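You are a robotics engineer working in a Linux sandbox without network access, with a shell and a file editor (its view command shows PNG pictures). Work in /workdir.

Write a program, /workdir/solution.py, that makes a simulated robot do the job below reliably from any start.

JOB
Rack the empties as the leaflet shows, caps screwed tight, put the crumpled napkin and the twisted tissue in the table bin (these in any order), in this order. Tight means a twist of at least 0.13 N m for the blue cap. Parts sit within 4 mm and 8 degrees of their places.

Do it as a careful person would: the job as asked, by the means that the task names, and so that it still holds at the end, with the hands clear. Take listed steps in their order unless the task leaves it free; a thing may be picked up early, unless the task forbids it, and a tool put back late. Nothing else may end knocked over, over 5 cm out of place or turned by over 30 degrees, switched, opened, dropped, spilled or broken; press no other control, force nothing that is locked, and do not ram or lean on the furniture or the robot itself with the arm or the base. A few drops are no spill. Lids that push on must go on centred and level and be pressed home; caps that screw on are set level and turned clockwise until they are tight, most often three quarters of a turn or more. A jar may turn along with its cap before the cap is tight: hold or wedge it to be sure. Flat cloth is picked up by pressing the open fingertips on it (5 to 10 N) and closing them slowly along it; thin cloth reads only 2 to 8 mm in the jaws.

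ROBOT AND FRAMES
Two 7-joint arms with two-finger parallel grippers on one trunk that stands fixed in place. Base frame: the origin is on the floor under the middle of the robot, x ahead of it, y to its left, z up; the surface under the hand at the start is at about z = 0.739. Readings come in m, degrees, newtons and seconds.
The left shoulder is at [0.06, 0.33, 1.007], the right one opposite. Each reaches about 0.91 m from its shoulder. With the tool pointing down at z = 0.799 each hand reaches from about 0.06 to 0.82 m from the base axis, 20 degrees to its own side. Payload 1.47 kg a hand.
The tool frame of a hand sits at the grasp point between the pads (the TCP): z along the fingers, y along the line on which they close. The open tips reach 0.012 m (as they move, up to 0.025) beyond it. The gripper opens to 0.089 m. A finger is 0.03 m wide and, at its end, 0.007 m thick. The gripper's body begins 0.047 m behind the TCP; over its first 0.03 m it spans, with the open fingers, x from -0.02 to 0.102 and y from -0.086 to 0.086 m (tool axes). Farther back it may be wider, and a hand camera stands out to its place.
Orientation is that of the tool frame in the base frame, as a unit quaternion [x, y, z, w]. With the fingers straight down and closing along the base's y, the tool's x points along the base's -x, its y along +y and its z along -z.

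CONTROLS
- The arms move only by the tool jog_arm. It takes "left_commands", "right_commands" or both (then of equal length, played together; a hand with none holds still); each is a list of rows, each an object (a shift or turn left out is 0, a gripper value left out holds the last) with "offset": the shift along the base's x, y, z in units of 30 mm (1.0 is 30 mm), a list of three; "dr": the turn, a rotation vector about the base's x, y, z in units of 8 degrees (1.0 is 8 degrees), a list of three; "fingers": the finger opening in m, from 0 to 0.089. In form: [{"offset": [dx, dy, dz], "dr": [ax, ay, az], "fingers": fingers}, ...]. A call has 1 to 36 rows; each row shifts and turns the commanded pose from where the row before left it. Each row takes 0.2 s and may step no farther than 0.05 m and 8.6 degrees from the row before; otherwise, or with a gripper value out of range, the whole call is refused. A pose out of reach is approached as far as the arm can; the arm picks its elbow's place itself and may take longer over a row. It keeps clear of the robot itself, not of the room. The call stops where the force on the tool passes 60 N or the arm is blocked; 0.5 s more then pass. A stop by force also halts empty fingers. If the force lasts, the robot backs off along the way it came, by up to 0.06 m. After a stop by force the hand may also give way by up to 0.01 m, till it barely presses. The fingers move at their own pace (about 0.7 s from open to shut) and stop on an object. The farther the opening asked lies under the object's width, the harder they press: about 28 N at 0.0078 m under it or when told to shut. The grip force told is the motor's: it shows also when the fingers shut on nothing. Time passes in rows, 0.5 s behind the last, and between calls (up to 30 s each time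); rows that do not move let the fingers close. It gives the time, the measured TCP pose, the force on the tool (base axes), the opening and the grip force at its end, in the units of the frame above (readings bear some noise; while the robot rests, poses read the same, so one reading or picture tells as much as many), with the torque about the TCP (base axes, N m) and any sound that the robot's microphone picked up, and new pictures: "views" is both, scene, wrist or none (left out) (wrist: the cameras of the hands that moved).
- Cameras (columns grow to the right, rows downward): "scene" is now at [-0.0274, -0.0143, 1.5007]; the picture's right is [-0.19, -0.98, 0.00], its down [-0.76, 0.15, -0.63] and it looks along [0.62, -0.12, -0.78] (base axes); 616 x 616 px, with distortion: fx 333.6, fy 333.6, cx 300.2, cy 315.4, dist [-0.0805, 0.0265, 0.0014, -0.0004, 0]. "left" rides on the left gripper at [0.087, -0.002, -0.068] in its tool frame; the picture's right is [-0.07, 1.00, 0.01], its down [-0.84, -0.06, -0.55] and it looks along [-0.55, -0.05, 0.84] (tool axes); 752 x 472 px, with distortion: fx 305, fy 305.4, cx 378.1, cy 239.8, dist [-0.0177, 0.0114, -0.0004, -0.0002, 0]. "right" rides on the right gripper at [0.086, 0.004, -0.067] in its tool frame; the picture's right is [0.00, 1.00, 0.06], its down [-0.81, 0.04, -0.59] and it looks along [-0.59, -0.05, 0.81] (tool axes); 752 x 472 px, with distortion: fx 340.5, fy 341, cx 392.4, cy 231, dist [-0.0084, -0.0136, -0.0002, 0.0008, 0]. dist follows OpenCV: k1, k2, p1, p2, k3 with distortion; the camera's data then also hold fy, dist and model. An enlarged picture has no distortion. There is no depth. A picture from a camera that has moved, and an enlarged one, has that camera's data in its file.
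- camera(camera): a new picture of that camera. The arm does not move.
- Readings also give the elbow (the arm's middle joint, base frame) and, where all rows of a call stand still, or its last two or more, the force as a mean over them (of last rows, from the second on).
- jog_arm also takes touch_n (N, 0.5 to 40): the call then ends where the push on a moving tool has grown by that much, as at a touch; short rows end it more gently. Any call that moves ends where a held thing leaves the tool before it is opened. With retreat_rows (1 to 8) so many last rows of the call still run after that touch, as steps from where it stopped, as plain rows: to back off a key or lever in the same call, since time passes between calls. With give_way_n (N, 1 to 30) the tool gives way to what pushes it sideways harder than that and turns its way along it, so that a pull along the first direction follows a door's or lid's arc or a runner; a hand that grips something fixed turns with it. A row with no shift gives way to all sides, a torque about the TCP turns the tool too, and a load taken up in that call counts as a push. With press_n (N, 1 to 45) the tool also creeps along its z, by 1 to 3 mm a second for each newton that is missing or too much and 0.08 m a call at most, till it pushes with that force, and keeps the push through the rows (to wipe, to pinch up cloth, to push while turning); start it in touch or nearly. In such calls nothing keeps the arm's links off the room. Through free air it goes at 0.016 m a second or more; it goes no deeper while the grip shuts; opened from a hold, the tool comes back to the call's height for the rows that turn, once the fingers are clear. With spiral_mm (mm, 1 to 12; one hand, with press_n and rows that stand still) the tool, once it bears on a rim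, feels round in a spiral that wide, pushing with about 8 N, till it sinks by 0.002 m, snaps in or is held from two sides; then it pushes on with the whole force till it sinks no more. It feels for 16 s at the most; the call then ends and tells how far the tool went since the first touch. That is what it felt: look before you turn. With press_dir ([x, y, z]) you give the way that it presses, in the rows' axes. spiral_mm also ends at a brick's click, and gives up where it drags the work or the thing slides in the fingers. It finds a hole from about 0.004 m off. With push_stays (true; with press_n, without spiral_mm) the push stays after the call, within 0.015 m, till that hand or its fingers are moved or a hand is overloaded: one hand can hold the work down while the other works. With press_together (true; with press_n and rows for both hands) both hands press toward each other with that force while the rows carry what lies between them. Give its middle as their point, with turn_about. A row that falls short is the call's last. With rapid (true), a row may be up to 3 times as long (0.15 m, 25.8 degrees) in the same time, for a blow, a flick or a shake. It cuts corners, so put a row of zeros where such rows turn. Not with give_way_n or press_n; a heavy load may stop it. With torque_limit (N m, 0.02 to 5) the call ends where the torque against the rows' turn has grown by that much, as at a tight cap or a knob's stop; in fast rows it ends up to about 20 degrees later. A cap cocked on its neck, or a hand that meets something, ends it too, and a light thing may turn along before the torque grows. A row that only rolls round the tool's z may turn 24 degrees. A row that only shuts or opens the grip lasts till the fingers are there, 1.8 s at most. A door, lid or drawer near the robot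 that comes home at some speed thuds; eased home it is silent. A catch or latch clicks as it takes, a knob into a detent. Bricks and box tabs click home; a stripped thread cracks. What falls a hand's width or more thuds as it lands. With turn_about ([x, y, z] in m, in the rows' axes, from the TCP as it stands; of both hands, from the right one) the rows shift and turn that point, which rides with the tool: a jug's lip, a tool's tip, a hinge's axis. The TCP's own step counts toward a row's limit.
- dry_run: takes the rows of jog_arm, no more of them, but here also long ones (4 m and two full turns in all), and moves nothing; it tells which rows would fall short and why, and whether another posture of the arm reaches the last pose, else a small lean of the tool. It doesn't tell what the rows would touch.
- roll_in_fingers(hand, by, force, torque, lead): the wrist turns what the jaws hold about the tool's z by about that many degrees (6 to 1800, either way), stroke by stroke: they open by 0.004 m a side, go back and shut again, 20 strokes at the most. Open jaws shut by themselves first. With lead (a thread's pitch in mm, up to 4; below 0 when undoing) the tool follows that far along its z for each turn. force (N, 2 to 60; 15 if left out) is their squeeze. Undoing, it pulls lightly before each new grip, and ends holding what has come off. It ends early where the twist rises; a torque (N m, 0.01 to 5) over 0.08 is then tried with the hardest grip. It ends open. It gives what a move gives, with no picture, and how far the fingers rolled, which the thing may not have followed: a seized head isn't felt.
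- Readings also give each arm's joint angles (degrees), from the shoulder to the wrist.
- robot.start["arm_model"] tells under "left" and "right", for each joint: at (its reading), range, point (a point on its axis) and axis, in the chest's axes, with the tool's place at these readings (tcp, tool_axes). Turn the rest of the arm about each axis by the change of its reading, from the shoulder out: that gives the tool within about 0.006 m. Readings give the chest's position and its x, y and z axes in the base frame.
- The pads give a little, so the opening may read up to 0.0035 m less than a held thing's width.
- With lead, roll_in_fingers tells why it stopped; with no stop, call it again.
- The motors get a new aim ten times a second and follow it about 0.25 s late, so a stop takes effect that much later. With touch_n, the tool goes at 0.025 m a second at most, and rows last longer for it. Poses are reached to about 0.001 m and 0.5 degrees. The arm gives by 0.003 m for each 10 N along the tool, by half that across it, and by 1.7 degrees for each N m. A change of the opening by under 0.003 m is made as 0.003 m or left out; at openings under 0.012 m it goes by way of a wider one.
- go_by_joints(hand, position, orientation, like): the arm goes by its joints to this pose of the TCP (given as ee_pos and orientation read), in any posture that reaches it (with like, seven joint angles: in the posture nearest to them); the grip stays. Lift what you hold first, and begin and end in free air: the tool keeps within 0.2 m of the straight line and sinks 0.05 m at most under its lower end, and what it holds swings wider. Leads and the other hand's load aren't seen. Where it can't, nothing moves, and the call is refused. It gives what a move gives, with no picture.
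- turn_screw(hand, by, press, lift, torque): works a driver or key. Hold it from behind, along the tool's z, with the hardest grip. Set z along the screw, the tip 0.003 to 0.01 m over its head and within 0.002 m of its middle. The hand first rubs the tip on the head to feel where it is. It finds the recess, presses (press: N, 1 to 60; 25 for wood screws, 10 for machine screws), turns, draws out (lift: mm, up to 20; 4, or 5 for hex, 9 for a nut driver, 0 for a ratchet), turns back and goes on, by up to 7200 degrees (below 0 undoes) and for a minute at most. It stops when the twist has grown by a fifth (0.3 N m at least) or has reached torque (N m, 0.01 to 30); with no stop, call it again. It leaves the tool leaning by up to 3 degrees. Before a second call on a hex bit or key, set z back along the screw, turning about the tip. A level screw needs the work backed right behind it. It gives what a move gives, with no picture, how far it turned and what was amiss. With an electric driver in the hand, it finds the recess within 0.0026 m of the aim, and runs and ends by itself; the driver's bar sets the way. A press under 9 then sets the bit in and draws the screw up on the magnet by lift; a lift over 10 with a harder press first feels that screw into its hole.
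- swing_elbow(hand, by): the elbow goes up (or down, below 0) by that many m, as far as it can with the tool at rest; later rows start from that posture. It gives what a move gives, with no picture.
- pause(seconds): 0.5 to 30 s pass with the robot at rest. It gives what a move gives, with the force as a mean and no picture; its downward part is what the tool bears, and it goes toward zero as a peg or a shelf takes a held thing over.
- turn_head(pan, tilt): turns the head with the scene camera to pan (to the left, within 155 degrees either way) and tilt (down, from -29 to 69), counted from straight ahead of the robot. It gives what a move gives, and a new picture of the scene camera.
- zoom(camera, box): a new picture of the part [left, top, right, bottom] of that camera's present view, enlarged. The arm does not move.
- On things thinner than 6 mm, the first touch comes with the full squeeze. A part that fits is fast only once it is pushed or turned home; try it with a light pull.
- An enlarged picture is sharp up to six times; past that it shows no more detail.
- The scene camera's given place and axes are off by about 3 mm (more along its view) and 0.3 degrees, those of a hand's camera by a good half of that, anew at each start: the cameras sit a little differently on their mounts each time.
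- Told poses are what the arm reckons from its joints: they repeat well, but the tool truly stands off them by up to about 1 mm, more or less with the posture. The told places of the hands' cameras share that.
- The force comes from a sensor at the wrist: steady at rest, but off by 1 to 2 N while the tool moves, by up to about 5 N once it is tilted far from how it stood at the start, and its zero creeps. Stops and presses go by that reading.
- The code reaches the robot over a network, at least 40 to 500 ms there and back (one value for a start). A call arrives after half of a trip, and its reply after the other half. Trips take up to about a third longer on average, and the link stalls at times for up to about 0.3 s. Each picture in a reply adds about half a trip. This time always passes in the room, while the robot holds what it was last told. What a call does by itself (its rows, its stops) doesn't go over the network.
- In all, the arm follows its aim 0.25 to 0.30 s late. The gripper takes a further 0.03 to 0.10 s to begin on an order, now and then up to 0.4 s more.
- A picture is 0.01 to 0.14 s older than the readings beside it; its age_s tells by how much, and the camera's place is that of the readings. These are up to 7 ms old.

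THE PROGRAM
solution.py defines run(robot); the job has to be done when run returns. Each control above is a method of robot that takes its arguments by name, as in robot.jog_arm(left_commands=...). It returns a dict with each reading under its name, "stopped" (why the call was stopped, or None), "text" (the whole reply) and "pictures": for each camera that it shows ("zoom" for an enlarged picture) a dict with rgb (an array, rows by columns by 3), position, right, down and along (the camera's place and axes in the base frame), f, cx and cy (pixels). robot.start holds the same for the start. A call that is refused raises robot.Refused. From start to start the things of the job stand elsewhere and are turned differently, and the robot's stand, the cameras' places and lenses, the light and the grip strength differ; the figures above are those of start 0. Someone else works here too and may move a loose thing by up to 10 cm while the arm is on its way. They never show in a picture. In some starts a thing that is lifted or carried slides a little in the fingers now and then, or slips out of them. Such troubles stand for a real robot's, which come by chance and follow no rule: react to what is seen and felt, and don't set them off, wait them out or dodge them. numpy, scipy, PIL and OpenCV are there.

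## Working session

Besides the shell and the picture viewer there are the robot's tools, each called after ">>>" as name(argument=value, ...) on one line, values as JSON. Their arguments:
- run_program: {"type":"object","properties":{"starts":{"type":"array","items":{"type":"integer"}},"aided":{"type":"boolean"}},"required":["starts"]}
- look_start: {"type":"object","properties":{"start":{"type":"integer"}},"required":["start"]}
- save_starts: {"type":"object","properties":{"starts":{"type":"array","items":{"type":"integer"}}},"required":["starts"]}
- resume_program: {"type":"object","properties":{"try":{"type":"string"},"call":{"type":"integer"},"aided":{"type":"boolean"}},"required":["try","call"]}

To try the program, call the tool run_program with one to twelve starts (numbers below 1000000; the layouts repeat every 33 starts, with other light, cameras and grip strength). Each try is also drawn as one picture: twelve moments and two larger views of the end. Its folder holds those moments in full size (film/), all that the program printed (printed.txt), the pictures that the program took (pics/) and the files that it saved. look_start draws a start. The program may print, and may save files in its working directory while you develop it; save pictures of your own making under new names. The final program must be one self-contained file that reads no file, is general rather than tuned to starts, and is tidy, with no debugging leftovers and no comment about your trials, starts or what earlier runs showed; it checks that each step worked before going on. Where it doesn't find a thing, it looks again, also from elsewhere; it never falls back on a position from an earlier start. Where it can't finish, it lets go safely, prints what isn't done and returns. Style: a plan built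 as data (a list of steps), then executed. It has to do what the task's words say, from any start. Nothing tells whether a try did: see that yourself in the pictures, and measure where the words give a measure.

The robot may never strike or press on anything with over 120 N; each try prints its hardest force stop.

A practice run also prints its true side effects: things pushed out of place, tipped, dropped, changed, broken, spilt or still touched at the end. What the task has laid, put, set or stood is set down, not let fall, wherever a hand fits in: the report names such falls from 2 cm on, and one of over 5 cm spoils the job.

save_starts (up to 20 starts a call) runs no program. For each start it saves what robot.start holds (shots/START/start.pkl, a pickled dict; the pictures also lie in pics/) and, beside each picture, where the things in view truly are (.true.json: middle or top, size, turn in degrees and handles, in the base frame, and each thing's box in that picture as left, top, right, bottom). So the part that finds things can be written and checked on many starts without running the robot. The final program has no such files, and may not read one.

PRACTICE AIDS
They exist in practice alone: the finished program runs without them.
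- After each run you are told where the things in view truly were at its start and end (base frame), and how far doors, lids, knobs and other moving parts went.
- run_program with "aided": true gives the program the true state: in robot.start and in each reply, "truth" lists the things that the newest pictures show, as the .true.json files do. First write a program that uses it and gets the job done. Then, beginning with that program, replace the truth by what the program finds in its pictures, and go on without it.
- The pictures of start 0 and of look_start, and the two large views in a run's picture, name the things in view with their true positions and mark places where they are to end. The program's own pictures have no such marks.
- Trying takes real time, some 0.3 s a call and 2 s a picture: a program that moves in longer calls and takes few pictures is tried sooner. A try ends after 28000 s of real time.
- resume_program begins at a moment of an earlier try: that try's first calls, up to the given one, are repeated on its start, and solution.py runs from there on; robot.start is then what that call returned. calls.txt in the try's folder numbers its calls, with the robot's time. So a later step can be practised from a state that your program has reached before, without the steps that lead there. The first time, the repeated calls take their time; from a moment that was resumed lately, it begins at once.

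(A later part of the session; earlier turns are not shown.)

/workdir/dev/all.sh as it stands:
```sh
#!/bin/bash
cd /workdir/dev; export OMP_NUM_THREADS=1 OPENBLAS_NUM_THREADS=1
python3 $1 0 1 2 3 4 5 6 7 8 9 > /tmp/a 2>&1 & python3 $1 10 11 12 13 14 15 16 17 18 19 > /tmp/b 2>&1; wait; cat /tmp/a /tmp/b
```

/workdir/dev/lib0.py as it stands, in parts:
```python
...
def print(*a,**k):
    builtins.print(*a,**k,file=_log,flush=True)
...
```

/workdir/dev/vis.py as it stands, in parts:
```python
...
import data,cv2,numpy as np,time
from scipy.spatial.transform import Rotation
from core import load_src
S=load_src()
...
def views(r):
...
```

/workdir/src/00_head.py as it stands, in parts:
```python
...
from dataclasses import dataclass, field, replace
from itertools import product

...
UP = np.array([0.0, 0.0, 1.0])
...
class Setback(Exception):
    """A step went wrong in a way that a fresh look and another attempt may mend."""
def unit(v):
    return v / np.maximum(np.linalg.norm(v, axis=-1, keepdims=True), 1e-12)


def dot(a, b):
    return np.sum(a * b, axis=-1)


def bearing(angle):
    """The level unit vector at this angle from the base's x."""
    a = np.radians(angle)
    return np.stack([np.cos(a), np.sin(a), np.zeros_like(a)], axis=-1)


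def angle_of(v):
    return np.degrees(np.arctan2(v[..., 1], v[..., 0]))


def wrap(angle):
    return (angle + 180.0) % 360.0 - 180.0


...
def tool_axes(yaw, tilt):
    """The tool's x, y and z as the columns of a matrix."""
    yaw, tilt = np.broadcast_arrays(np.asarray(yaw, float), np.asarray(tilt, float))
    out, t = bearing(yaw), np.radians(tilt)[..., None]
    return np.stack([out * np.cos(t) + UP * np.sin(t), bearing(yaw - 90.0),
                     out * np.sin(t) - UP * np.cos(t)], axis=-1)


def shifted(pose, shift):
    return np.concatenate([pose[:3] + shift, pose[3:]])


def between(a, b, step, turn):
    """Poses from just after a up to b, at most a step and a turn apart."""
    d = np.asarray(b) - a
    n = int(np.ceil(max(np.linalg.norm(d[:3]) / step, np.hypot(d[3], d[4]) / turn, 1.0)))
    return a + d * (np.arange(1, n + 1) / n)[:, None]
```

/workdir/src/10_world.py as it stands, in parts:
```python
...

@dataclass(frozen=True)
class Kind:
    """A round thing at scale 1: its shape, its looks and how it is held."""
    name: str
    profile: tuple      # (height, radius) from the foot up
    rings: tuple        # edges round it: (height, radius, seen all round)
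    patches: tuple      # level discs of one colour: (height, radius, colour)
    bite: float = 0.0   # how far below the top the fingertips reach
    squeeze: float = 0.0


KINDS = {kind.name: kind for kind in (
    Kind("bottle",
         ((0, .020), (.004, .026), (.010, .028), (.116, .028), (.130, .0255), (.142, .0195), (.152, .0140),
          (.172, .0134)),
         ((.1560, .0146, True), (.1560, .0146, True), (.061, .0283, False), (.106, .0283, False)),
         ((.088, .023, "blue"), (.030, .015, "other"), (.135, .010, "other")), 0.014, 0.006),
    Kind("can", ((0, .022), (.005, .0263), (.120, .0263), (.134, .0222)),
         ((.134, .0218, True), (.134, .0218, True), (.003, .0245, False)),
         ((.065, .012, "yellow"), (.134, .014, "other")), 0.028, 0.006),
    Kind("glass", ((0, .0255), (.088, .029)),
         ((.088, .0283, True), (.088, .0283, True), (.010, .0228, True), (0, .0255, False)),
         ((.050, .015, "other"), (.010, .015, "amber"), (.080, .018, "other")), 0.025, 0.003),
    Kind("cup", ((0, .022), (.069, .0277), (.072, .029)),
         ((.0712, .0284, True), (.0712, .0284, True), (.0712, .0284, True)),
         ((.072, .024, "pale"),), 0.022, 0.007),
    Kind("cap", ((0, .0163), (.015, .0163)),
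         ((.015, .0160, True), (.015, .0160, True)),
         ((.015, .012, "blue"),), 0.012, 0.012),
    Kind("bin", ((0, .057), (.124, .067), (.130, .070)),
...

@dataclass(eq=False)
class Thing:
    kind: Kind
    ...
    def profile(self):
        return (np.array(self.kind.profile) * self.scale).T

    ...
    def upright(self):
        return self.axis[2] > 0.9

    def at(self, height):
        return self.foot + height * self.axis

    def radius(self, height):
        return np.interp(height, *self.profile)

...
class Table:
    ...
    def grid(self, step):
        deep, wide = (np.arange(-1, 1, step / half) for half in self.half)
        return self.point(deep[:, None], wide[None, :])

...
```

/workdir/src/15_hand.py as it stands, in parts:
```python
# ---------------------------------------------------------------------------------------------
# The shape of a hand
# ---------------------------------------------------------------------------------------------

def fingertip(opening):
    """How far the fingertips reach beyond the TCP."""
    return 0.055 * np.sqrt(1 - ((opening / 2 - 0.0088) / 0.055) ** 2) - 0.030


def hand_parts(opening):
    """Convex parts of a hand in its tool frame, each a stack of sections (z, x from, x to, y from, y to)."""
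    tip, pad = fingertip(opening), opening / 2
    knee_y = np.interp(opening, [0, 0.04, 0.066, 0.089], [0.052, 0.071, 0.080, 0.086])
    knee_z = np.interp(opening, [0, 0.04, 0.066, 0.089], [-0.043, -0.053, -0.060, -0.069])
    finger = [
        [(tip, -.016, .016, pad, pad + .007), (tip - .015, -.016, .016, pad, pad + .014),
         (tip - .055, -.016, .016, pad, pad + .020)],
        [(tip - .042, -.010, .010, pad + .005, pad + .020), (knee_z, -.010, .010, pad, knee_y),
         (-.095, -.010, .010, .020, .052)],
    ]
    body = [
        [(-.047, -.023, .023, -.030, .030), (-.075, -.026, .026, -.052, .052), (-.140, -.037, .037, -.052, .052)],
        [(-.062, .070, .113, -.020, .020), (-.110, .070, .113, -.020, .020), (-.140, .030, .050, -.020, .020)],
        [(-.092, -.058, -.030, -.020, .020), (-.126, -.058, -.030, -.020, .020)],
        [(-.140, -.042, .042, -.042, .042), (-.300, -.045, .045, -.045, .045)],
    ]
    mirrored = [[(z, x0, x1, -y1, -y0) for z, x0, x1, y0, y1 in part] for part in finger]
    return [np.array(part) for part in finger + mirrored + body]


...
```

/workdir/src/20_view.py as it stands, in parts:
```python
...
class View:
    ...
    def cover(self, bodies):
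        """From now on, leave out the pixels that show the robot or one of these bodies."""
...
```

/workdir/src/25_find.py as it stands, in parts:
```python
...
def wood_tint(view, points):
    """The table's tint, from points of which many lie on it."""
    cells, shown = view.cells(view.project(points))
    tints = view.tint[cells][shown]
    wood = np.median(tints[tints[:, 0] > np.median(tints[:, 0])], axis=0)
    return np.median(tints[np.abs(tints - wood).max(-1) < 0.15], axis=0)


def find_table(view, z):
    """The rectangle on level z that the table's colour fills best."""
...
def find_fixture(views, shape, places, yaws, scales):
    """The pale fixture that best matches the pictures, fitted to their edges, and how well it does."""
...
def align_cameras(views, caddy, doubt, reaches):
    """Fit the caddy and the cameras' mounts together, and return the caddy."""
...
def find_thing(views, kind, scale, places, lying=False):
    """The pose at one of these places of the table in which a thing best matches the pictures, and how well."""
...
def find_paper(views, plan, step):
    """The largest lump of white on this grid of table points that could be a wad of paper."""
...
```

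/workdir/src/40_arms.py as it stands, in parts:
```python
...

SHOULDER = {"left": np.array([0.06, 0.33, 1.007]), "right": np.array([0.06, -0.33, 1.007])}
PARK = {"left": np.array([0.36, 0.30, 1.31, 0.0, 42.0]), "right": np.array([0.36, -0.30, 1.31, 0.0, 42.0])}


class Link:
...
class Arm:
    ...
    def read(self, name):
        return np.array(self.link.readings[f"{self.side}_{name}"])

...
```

```bash
cd /workdir
python3 - <<'EOF'
p='/workdir/src/15_hand.py'; s=open(p).read()
s=s.replace("    return [np.array(part) for part in finger + mirrored + body]","    return [np.array(part) for part in (finger[0], mirrored[0], finger[1], mirrored[1], *body)]")
s+='''def surface_of(part):
    """Points all over a part, the closer together the nearer it is to the fingertips."""
    step = 0.011 if part[0, 0] > -0.1 else 0.03

    def spread(a, b):
        return np.linspace(a, b, int(abs(b - a) / step) + 2)

    levels = np.unique(np.concatenate([spread(a, b) for a, b in zip(part[:, 0], part[1:, 0])]))
    points = []
    for z in levels:
        x0, x1, y0, y1 = (np.interp(-z, -part[:, 0], side) for side in part.T[1:])
        points += [(x, y, z) for x in spread(x0, x1) for y in spread(y0, y1)
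                   if z == levels[-1] or x in (x0, x1) or y in (y0, y1)]
    return np.array(points)


@lru_cache(maxsize=None)
def hand_points(millimetres):
    """Points on the two fingers, and on the rest of the hand, at this opening."""
    clouds = [surface_of(part) for part in hand_parts(millimetres / 1000)]
    return np.vstack(clouds[:2]), np.vstack(clouds[2:])


def to_base(poses, points):
    """Points of the tool frame in the base frame, for one pose or many."""
    return poses[..., None, :3] + points @ np.swapaxes(tool_axes(poses[..., 3], poses[..., 4]), -1, -2)


def posture(side, poses):
    """For the elbow-up arm at these poses: whether it reaches them, the last joint's roll, elbow and wrist."""
    upper, lower = 0.2977, 0.3512
    axes = tool_axes(poses[..., 3], poses[..., 4])
    along, target = axes[..., 2], poses[..., :3] - SHOULDER[side]
    forearm = unit(target * [1, 1, 0])
    for _ in range(8):
        offset = unit(forearm - along * dot(forearm, along)[..., None])
        wrist = target - 0.247 * along - 0.076 * offset
        span = np.linalg.norm(wrist, axis=-1, keepdims=True)
        reach, out = np.clip(span, 0.1, upper + lower - 1e-4), unit(wrist * [1, 1, 0])
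        slope = np.arccos(wrist[..., 2:] / span) + np.arccos((lower ** 2 + reach ** 2 - upper ** 2) / (2 * lower * reach))
        forearm = out * np.sin(slope + 0.2225) + UP * np.cos(slope + 0.2225)
    guess = poses[..., 3] - angle_of(target)
    roll = np.degrees(np.arctan2(dot(np.cross(axes[..., 0], offset), along), dot(offset, axes[..., 0])))
    roll = guess + wrap(roll - guess)
    able = ((span[..., 0] < 0.632) & (span[..., 0] > 0.27) & (np.abs(roll) < 158) & (np.abs(roll - guess) < 70)
            & (dot(forearm, along) < 0.985) & (dot(wrist, unit(target * [1, 1, 0])) > 0.03))
    wrist = wrist + SHOULDER[side]
    return able, roll, wrist - lower * (out * np.sin(slope) + UP * np.cos(slope)), wrist


'''
s=s.replace('''def fingertip(''','''SHOULDER = {"left": np.array([0.06, 0.33, 1.007]), "right": np.array([0.06, -0.33, 1.007])}


def fingertip(''',1).replace("# The shape of a hand","# The shape and reach of the arms")
open(p,'w').write(s)
p='/workdir/src/00_head.py'; s=open(p).read()
s=s.replace("from itertools import product","from functools import lru_cache\nfrom itertools import product").replace("from scipy.spatial","from scipy.sparse.csgraph import dijkstra\nfrom scipy.spatial")
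open(p,'w').write(s)
p='/workdir/src/10_world.py'; s=open(p).read()
s+='''@dataclass
class World:
    """What is known of the table and all that is on it."""
    table: Table
    caddy: Caddy = None
    leaflet: Leaflet = None
    bin: Thing = None
    loose: list = field(default_factory=list)
    racked: dict = field(default_factory=dict)      # a hole's name: the kind that stands in it
    capped: list = field(default_factory=list)      # holes whose bottle wears a cap

    @property
    def level(self):
        return self.table.centre[2]

    def in_hole(self, hole, kind):
        return Thing(kind, self.caddy.hole(hole), UP, np.full(2, self.caddy.scale))

    def cap_on(self, hole):
        bottle = self.in_hole(hole, KINDS["bottle"])
        return replace(bottle, kind=KINDS["cap"], foot=bottle.at(bottle.height - CAP_SEATED * bottle.scale[0]))

    def bodies(self):
        racked = [self.in_hole(hole, kind) for hole, kind in self.racked.items()]
        known = [self.caddy, self.leaflet, self.bin, *self.loose, *racked, *map(self.cap_on, self.capped)]
        return [body for body in known if body is not None]


'''
s=s.replace('''@dataclass(eq=False)
class Thing:''','''CAP_SEATED = 0.0125     # how far a tight cap reaches down over the neck


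@dataclass(eq=False)
class Thing:''').replace(''')}


CAP_SEATED''',''')}
CAP_SEATED''')
open(p,'w').write(s)
EOF
cat > src/30_plan.py <<'EOF'
# ---------------------------------------------------------------------------------------------
# Choosing grasps and routes
# ---------------------------------------------------------------------------------------------

FAR = 0.03          # clearances beyond this do not matter
TIGHT = 0.003       # the least clearance for a slow, straight approach


@dataclass(eq=False)
class Limb:
    """A stretch of the arm that is at rest."""
    start: np.ndarray
    end: np.ndarray
    radius: float

    def skin(self):
        ball = self.radius * unit(np.array([d for d in product((-1, 0, 1), repeat=3) if any(d)]))
        return np.vstack([self.start + ball, self.end + ball])

    def distance(self, points):
        run = self.end - self.start
        nearest = self.start + np.clip((points - self.start) @ run / (run @ run), 0, 1)[..., None] * run
        return np.linalg.norm(points - nearest, axis=-1) - self.radius


def nearest_body(points, bodies, far=FAR):
    """The least distance from these bodies over the last axis of points."""
    least = np.full(points.shape[:-1], far)
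    for body in bodies:
        skin = body.skin()
        near = np.all((points > skin.min(0) - far) & (points < skin.max(0) + far), axis=-1)
        least[near] = np.minimum(least[near], body.distance(points[near]))
    return least.min(-1)


@dataclass
class Space:
    """The room that one arm moves in."""
    side: str
    table: Table
    bodies: list

    def clearance(self, poses, opening, load=None, between_fingers=None):
        """How clear hand, forearm and load keep in each pose; below zero where the arm does not reach it."""
        able, _, elbow, wrist = posture(self.side, poses)
        fingers, rest = (to_base(poses[able], cloud) for cloud in hand_points(round(opening * 1000)))
        forearm = elbow[able][:, None] + np.linspace(0.3, 1, 6)[:, None] * (wrist - elbow)[able][:, None]
        if load is not None:
            fingers = np.concatenate([fingers, to_base(poses[able], load.skin())], axis=1)
        hand, floor = np.concatenate([fingers, rest], axis=1), self.table.centre[2]
        clear = np.full(len(poses), -1.0)
        clear[able] = np.min([
            nearest_body(hand, self.bodies),
            nearest_body(rest, [between_fingers] if between_fingers else []) + 0.004,
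            nearest_body(forearm, self.bodies, 0.1) - 0.07,
            np.minimum(self.table.distance(hand).min(-1), self.table.distance(forearm).min(-1) - 0.07),
            np.minimum(rest[..., 2].min(-1) - 0.004, fingers[..., 2].min(-1) + 0.015) - floor], axis=0)
        return clear

    def windings(self, poses):
        """These poses with their yaw counted in each way that the last joint might allow."""
        poses = np.vstack([poses + [0, 0, 0, turn, 0] for turn in (-360, 0, 360)])
        return poses[np.abs(poses[:, 3] - angle_of(poses[:, :3] - SHOULDER[self.side])) < 200]

    def best_pose(self, poses, opening, rise, between_fingers=None):
        """The pose that is best come down on from this far above, and its merit."""
        poses = self.windings(poses)
        column = poses[:, None] + np.linspace(0, rise, 4)[:, None] * [0, 0, 1, 0, 0]
        able = posture(self.side, column)[0].all(-1)
        if not able.any():
            return None, -np.inf
        poses, column = poses[able], column[able].reshape(-1, 5)
        clear = self.clearance(column, opening, None, between_fingers).reshape(-1, 4).min(-1)
        merit = np.interp(clear, [TIGHT, 0.008, 0.02], [-6, -2, 0]) - (posture(self.side, poses)[1] / 140) ** 2
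        best = np.argmax(np.where(clear >= TIGHT, merit, -np.inf))
        return (poses[best], merit[best]) if clear[best] >= TIGHT else (None, -np.inf)

    def route(self, start, goal, opening, load=None):
        """The corners of a short, clear way between two poses. A load keeps its tilt where the goal does."""
        shoulder, nodes = SHOULDER[self.side], [start, goal]
        tilts = {start[4], goal[4]} | (set() if load else {0.0})
        for end, yaw, tilt, most, height in product((start, goal), (start[3], goal[3]), tilts, (1.0, 0.56, 0.44),
                                                    (0.0, 0.14, 0.22, 0.30, 0.38)):
            away = end[:2] - shoulder[:2]
            place = shoulder[:2] + away * min(1.0, most / np.hypot(*away))
            nodes.append([*place, max(end[2], self.table.centre[2] + height), yaw, tilt])
        nodes = np.array(nodes)
        nodes = nodes[np.union1d([0, 1], np.unique(nodes.round(3), axis=0, return_index=True)[1])]
        clear = self.clearance(nodes, opening, load)
        ends, nodes = clear[:2], nodes[(clear > 0.015) | (np.arange(len(nodes)) < 2)]

        def passable(a, b):
            poses = between(a, b, 0.012, 6.0)
            away = np.linalg.norm((poses[:, None] - nodes[:2]) * [1, 1, 1, 0.001, 0.001], axis=-1)
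            needed = np.minimum(0.015, (np.where(ends > -1, ends, -1 - 0.1) + 0.15 * away - 0.002).min(-1))
            needed = np.where(away.min(-1) > 0.1, 0.015, needed)
            return all((self.clearance(poses[k::3], opening, load) >= needed[k::3]).all() for k in range(3))

        cost = np.linalg.norm((nodes[:, None] - nodes) * [1, 1, 1, 0.002, 0.002], axis=-1) + 0.05
        passed = set()
        for _ in range(400):
            before, path = dijkstra(cost, indices=1, return_predecessors=True)[1], [0]
            while path[-1] > 1 or path == [0]:
                path.append(before[path[-1]])
            if path[-1] != 1:
                break
            for leg in set(zip(path, path[1:])) - passed:
                if not passable(*nodes[list(leg)]):
                    cost[leg] = cost[leg[::-1]] = np.inf
                    break
                passed.add(leg)
            else:
                return nodes[path[1:]]
        raise Setback("there is no clear way for the arm")


def pose_with(load, foot, yaws, tilt):
    """The poses that bring a load's foot to a point, one for each yaw."""
    yaws = np.atleast_1d(yaws)
    return np.column_stack([foot - tool_axes(yaws, tilt) @ load.foot, yaws, np.full(len(yaws), tilt)])


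def carried(load, pose):
    """A load, which is given in the tool frame, in the base frame."""
    axes = tool_axes(*pose[3:])
    return replace(load, foot=pose[:3] + axes @ load.foot, axis=axes @ load.axis)


def as_load(thing, pose):
    axes = tool_axes(*pose[3:])
    return replace(thing, foot=(thing.foot - pose[:3]) @ axes, axis=thing.axis @ axes)


def upright_tilt(load):
    """The tool's tilt at which a load stands upright."""
    return np.degrees(np.arctan2(load.axis[0], -load.axis[2]))


@dataclass
class Grasp:
    """A way to hold a thing: where it then is in the tool frame, and the poses that take it so."""
    load: Thing
    poses: np.ndarray
    width: float
    rise: float         # from this far above, the fingers are clear of the thing
    merit: float

    @property
    def opening(self):
        return min(self.width + (0.030 if self.load.kind.name == "paper" else 0.018), 0.088)


ALL_ROUND = np.arange(-180.0, 180.0, 10.0)


def grasp_of(thing, tilt):
    """The grasp that holds a thing upright, or a paper level, when the tool has this tilt."""
    t = np.radians(tilt)
    up = np.array([np.sin(t), 0, -np.cos(t)])
    x = -0.012 * np.sin(t)
    lowest = 0.0025 + (0.016 - abs(x)) * abs(np.sin(t))
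    merit = -(tilt / 30) ** 2 * (1 if tilt > 0 else 3)
    width = 2 * thing.profile[1].max()
    if thing.kind.name == "paper":
        under = replace(thing, foot=np.array([0, 0, fingertip(0.015)]) - (0.002 + 0.016 * abs(np.sin(t))) * up)
        poses = pose_with(under, thing.middle - 0.015 * UP, angle_of(thing.axis) + np.array([0, 180]), tilt)
        return Grasp(as_load(thing, poses[0]), poses, width, 0.06, merit)
    if thing.upright:
        level = max(thing.height - thing.kind.bite, lowest)
        width = 2 * thing.radius(np.linspace(level, thing.height)).max()
        load = replace(thing, foot=np.array([x, 0, fingertip(width)]) - level * up, axis=up)
        return Grasp(load, pose_with(load, thing.foot, ALL_ROUND, tilt), width, thing.height - level + 0.035, merit)
    load = replace(thing, foot=np.array([0, 0, 0.008]) - 0.58 * thing.height * up, axis=up)
    yaw, lean = (angle_of(thing.axis), tilt - 90) if tilt > 0 else (angle_of(thing.axis) + 180, tilt + 90)
    return Grasp(load, pose_with(load, thing.foot, yaw, lean), width, 0.08, -((abs(tilt) - 55) / 30) ** 2)


def grasps_of(thing):
    lying = not thing.upright and thing.kind.name != "paper"
    tilts = (-75, -65, -55, -45, 55, 65, 75) if lying else (0, 8, 16, 24, 32, 40, 48, 56, -10, -20, -30)
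    return [grasp_of(thing, float(tilt)) for tilt in tilts]


@dataclass
class Transfer:
    """How one hand takes a thing and where it lets go of it."""
    side: str
    thing: Thing
    grasp: Grasp
    pick: np.ndarray
    place: np.ndarray
    merit: float


def best_transfer(spaces, thing, landing):
    """The best way to take a thing and bring it to a landing, which rates each space and grasp."""
    best = None
    for space, grasp in product(spaces, grasps_of(thing)):
        if best and grasp.merit < best.merit:
            continue
        space = replace(space, bodies=[body for body in space.bodies if body is not thing])
        pick, taking = space.best_pose(grasp.poses, grasp.opening, grasp.rise, thing)
        place, leaving = landing(space, grasp) if pick is not None else (None, 0)
        if place is not None and (best is None or grasp.merit + taking + leaving > best.merit):
            best = Transfer(space.side, thing, grasp, pick, place, grasp.merit + taking + leaving)
    return best


def standing_at(foot, rise):
    """The landing that stands a thing on a point, coming down from this far above."""
    def landing(space, grasp):
        poses = pose_with(grasp.load, foot, ALL_ROUND, upright_tilt(grasp.load))
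        stood = replace(grasp.load, foot=foot, axis=UP)
        return space.best_pose(poses, grasp.width + 0.008, max(rise, grasp.rise - 0.015), stood)
    return landing


def inside(bin_):
    """The landing that lowers a paper into the bin as far as the hand fits."""
    def landing(space, grasp):
        for depth in (0.050, 0.040, 0.030, 0.020, 0.005):
            poses = np.array([[*bin_.at(bin_.height - depth), yaw, tilt]
                              for yaw in ALL_ROUND[::2] for tilt in (0, 15, 30, 45)])
            poses[:, :3] -= 0.015 * tool_axes(poses[:, 3], poses[:, 4])[..., 2] * [1, 1, 0]
            pose, merit = space.best_pose(poses, PAPER_RELEASE, depth + 0.05)
            if pose is not None:
                return pose, merit / 3 + 100 * (depth - 0.05)
        return None, -np.inf
    return landing


PAPER_RELEASE = 0.040


def free_spots(world, thing, goal):
    """Points of the table with room round them, those on the way from a thing to its goal first."""
    spots = world.table.grid(0.025)[3:-3, 3:-3].reshape(-1, 3)
    others = [body for body in world.bodies() if body is not thing]
    room = nearest_body(spots[:, None] + np.array([0.01, 0.03, 0.12])[:, None] * UP, others, 0.11)
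    reach = np.sort([np.linalg.norm((spots - shoulder)[:, :2], axis=1) for shoulder in SHOULDER.values()], axis=0)
    detour = np.linalg.norm(spots - thing.middle, axis=1) + np.linalg.norm(spots - goal, axis=1)
    merit = np.where((room > 0.05) & (reach[0] < 0.66) & (reach[0] > 0.36),
                     10 * room - 0.5 * detour - 2 * np.maximum(reach[1] - 0.66, 0), -np.inf)
    while np.isfinite(merit.max()):
        spot = spots[np.argmax(merit)]
        merit[np.linalg.norm(spots - spot, axis=1) < 0.06] = -np.inf
        yield spot


EOF
cat > dev/t_plan.py <<'EOF'
from vis import *
import pickle,os
from dataclasses import replace
def world(L):
    f=f'/workdir/out/w{L}.pkl'
    if not os.path.exists(f):
        r=data.load(L); C,V=views(r); t=S.find_table(V[0],0.739); full=[V[0],V[4],V[6]]
        t.centre=t.centre+(t.half[1]-.645)*S.bearing(t.yaw+90); t.half[1]=.645
        for v in full: v.camera.wood=S.wood_tint(v,t.grid(0.02))
        c,q=S.find_fixture(full,S.Caddy,t.grid(0.01).reshape(-1,3),t.yaw+np.arange(-75,76,7.5),[1.0])
        c=S.align_cameras([V[2],V[5],V[7]],c,[.02,.02,.01,8,.06],[.012,.006,.003,.002]); t.centre[2]=c.place[2]
        for v in V: v.cover([c])
        le,ql=S.find_fixture(full,S.Leaflet,t.grid(0.015).reshape(-1,3),t.yaw+np.arange(-30,31,5),[.94,1,1.06])
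        w=S.World(t,c,le); G=t.grid(0.004)[5:-5,5:-5].reshape(-1,3); G=G[np.minimum(*[np.linalg.norm((G-sh)[:,:2],axis=1) for sh in S.SHOULDER.values()])<0.96]
        for name,lying in (('bin',0),('cup',0),('can',0),('bottle',1),('paper',0),('paper',0),('bottle',0),('cap',0),('cap',0),('glass',0),('glass',0)):
            for v in V: v.cover(w.bodies())
            th,q=S.find_paper(V[1:],t.grid(0.003),0.003) if name=='paper' else S.find_thing(V[1:],S.KINDS[name],1.0 if name=='bin' else c.scale,G,lying)
            if name=='bin': w.bin=th
            else: w.loose.append(th)
        pickle.dump(w,open(f,'wb'))
    w=pickle.load(open(f,'rb'))
    for t in w.loose+[w.bin]: t.kind=S.KINDS[t.kind.name]
    return w
if __name__=='__main__':
  for L in map(int,sys.argv[1:]):
    w=world(L); t0=time.time(); out=f'{L:2d}'
    spaces=lambda:[S.Space(h,w.table,w.bodies()) for h in S.SIDES]
    def show(tr):
        sp=S.Space(tr.side,w.table,[b for b in w.bodies() if b is not tr.thing])
        try: n=len(sp.route(S.shifted(tr.pick,tr.grasp.rise*S.UP),S.shifted(tr.place,(0.09 if tr.thing.kind.name=='paper' else 0.05)*S.UP),tr.grasp.width,tr.grasp.load))
        except S.Setback: n='NOROUTE'
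        return f'{tr.side[0]}{tr.place[4]:.0f}/{tr.merit:.0f}' + ('' if n!='NOROUTE' else n)
    for kind,hole in (('bottle','back left'),('bottle','back middle'),('cap','back left'),('cap','back middle'),('can','back right'),('glass','front left'),('glass','front middle'),('cup','front right'),('paper',0),('paper',0)):
        foot=w.bin.foot if kind=='paper' else w.cap_on(hole).foot if kind=='cap' else w.caddy.hole(hole)
        landing=S.inside(w.bin) if kind=='paper' else S.standing_at(foot,0.05)
        out+=f' {kind[:3]}:'
        cands=[t for t in w.loose if t.kind.name==kind]
        trs=[tr for t in cands if t.upright or kind=='paper' for tr in [S.best_transfer(spaces(),t,landing)] if tr]
        tr=max(trs,key=lambda t:t.merit,default=None)
        if tr is None:
            for th in cands:
                for k,spot in zip(range(10),S.free_spots(w,th,foot)):
                    a=S.best_transfer(spaces(),th,S.standing_at(spot,0.04))
                    if not a: continue
                    old=th.foot,th.axis
                    txt=show(a)
                    th.foot,th.axis=(spot,S.UP) if kind!='paper' else (spot+th.foot-th.middle+.015*S.UP,th.axis)
                    tr=S.best_transfer(spaces(),th,landing)
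                    if tr: out+=txt+f'>{k or ""}'; break
                    th.foot,th.axis=old
                if tr: break
        if tr is None: out+='FAIL'; w.loose.remove(cands[0])
        else: out+=show(tr); w.loose.remove(tr.thing)
        if kind=='cap': w.capped.append(hole)
        elif kind!='paper': w.racked[hole]=S.KINDS[kind]
    print(out,round(time.time()-t0),flush=True)
EOF
sed -i '/^SHOULDER = /d' src/40_arms.py; dev/all.sh t_plan.py
```

```text
 0 bot:r8/-0 bot:r-65/-1>r0/-0 cap:r8/-3 cap:r0/-2 can:r0/-0 gla:r8/-1 gla:l16/-1 cup:l24/-2 pap:l0/-3 pap:l0/-3 10
 1 bot:r0/-0 bot:r-65/-1>r0/-0 cap:r0/-3 cap:r32/-7 can:l32/-1 gla:r0/-0 gla:r0/-1 cup:l8/-1 pap:l0/-3 pap:l0/-4 9
 2 bot:r8/-0 bot:r-65/-1>r0/-0 cap:l8/-3 cap:r0/-3 can:r16/-0 gla:r0/-0 gla:l8/-1 cup:r0/-1 pap:l0/-3 pap:r15/-4 11
 3 bot:r16/-0 bot:l-65/-0>l0/-0 cap:l0/-2 cap:l0/-2 can:l16/-0NOROUTE gla:r16/-0 gla:r24/-1 cup:r8/-1 pap:l0/-3 pap:l0/-3 8
 4 bot:r16/-0 bot:r-65/-1>r0/-0 cap:r16/-3 cap:r0/-2 can:r0/-0 gla:r8/-1 gla:l32/-2 cup:r8/-1 pap:l15/-4 pap:l15/-6 8
 5 bot:r8/-0 bot:l-65/-1>r16/-0 cap:r8/-3 cap:r16/-3 can:r16/-0 gla:l16/-1 gla:r8/-0 cup:r8/-1 pap:l30/-4 pap:l30/-4 7
 6 bot:r48/-3 bot:l-55/-2>l8/-0 cap:l8/-3 cap:l8/-3 can:r8/-0 gla:l8/-1 gla:l0/-1 cup:r0/-1 pap:l0/-3 pap:l0/-3 9
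 7 bot:r0/-0 bot:l-55/-1>r0/-0 cap:r0/-3 cap:l24/-4 can:r0/-0 gla:l-10/-1 gla:r8/-1 cup:r0/-1 pap:l0/-3 pap:l0/-3 12
 8 bot:r8/-0 bot:r-65/-1>r8/-0 cap:l8/-3 cap:r8/-3 can:r0/-0 gla:l16/-0 gla:r16/-1 cup:l16/-1 pap:l15/-4 pap:l15/-4 9
 9 bot:l0/-0 bot:r75/-2>l8/-0 cap:l0/-3 cap:l16/-4 can:r24/-1 gla:l8/-1 gla:l8/-1 cup:r32/-3 pap:l0/-3 pap:l0/-3 10
10 bot:r0/-0 bot:r-65/-1>r0/-0 cap:r8/-3 cap:FAIL can:r0/-0 gla:r0/-0 gla:l8/-1 cup:r8/-1 pap:l0/-3 pap:l0/-8NOROUTE 13
11 bot:r24/-1 bot:r-55/-1>r16/-0 cap:l24/-4 cap:r16/-4 can:r24/-1 gla:r16/-1 gla:r24/-1 cup:l8/-1 pap:l15/-4 pap:l15/-4 9
12 bot:r16/-0 bot:FAIL cap:l8/-3 cap:r8/-3 can:r8/-0 gla:r8/-0 gla:l8/-0 cup:r8/-0 pap:l0/-3 pap:l0/-3 8
13 bot:r8/-0 bot:r-65/-1>r0/-0 cap:r0/-2 cap:r-10/-5 can:r0/-0 gla:r8/-1 gla:r40/-5NOROUTE cup:r16/-1 pap:r15/-5 pap:l45/-7 6
14 bot:r0/-0 bot:r-65/-1>r8/-0 cap:r0/-3 cap:r8/-3 can:r8/-0 gla:r0/-1 gla:r16/-1 cup:r0/-1 pap:r30/-5 pap:l30/-5 8
15 bot:r8/-0 bot:r-65/-1>r0/-0 cap:r8/-3 cap:r0/-2 can:r0/-0 gla:r8/-0 gla:l0/-0 cup:r8/-1 pap:l0/-4 pap:l0/-4 9
16 bot:r24/-1 bot:r-65/-1>r8/-0 cap:l8/-3 cap:r8/-3 can:r0/-0 gla:r8/-1 gla:r16/-1 cup:l8/-1 pap:l0/-3 pap:l0/-4 12
17 bot:r16/-0 bot:r-55/-1>r16/-0 cap:r16/-3 cap:r16/-4 can:l16/-0>r16/-0 gla:l-10/-1 gla:r24/-2 cup:r8/-1 pap:l15/-3 pap:l15/-3 10
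18 bot:r16/-0 bot:r-55/-1>r8/-0 cap:r24/-5 cap:r8/-3 can:l40/-2>r0/-0 gla:r8/-1 gla:r8/-1 cup:r0/-1 pap:l15/-3 pap:l15/-4 9
19 bot:l24/-1 bot:r65/-1>r0/-0 cap:l0/-3 cap:r0/-3 can:r0/-0 gla:r0/-0 gla:r24/-1 cup:l8/-1 pap:l0/-3 pap:l0/-3 9
```

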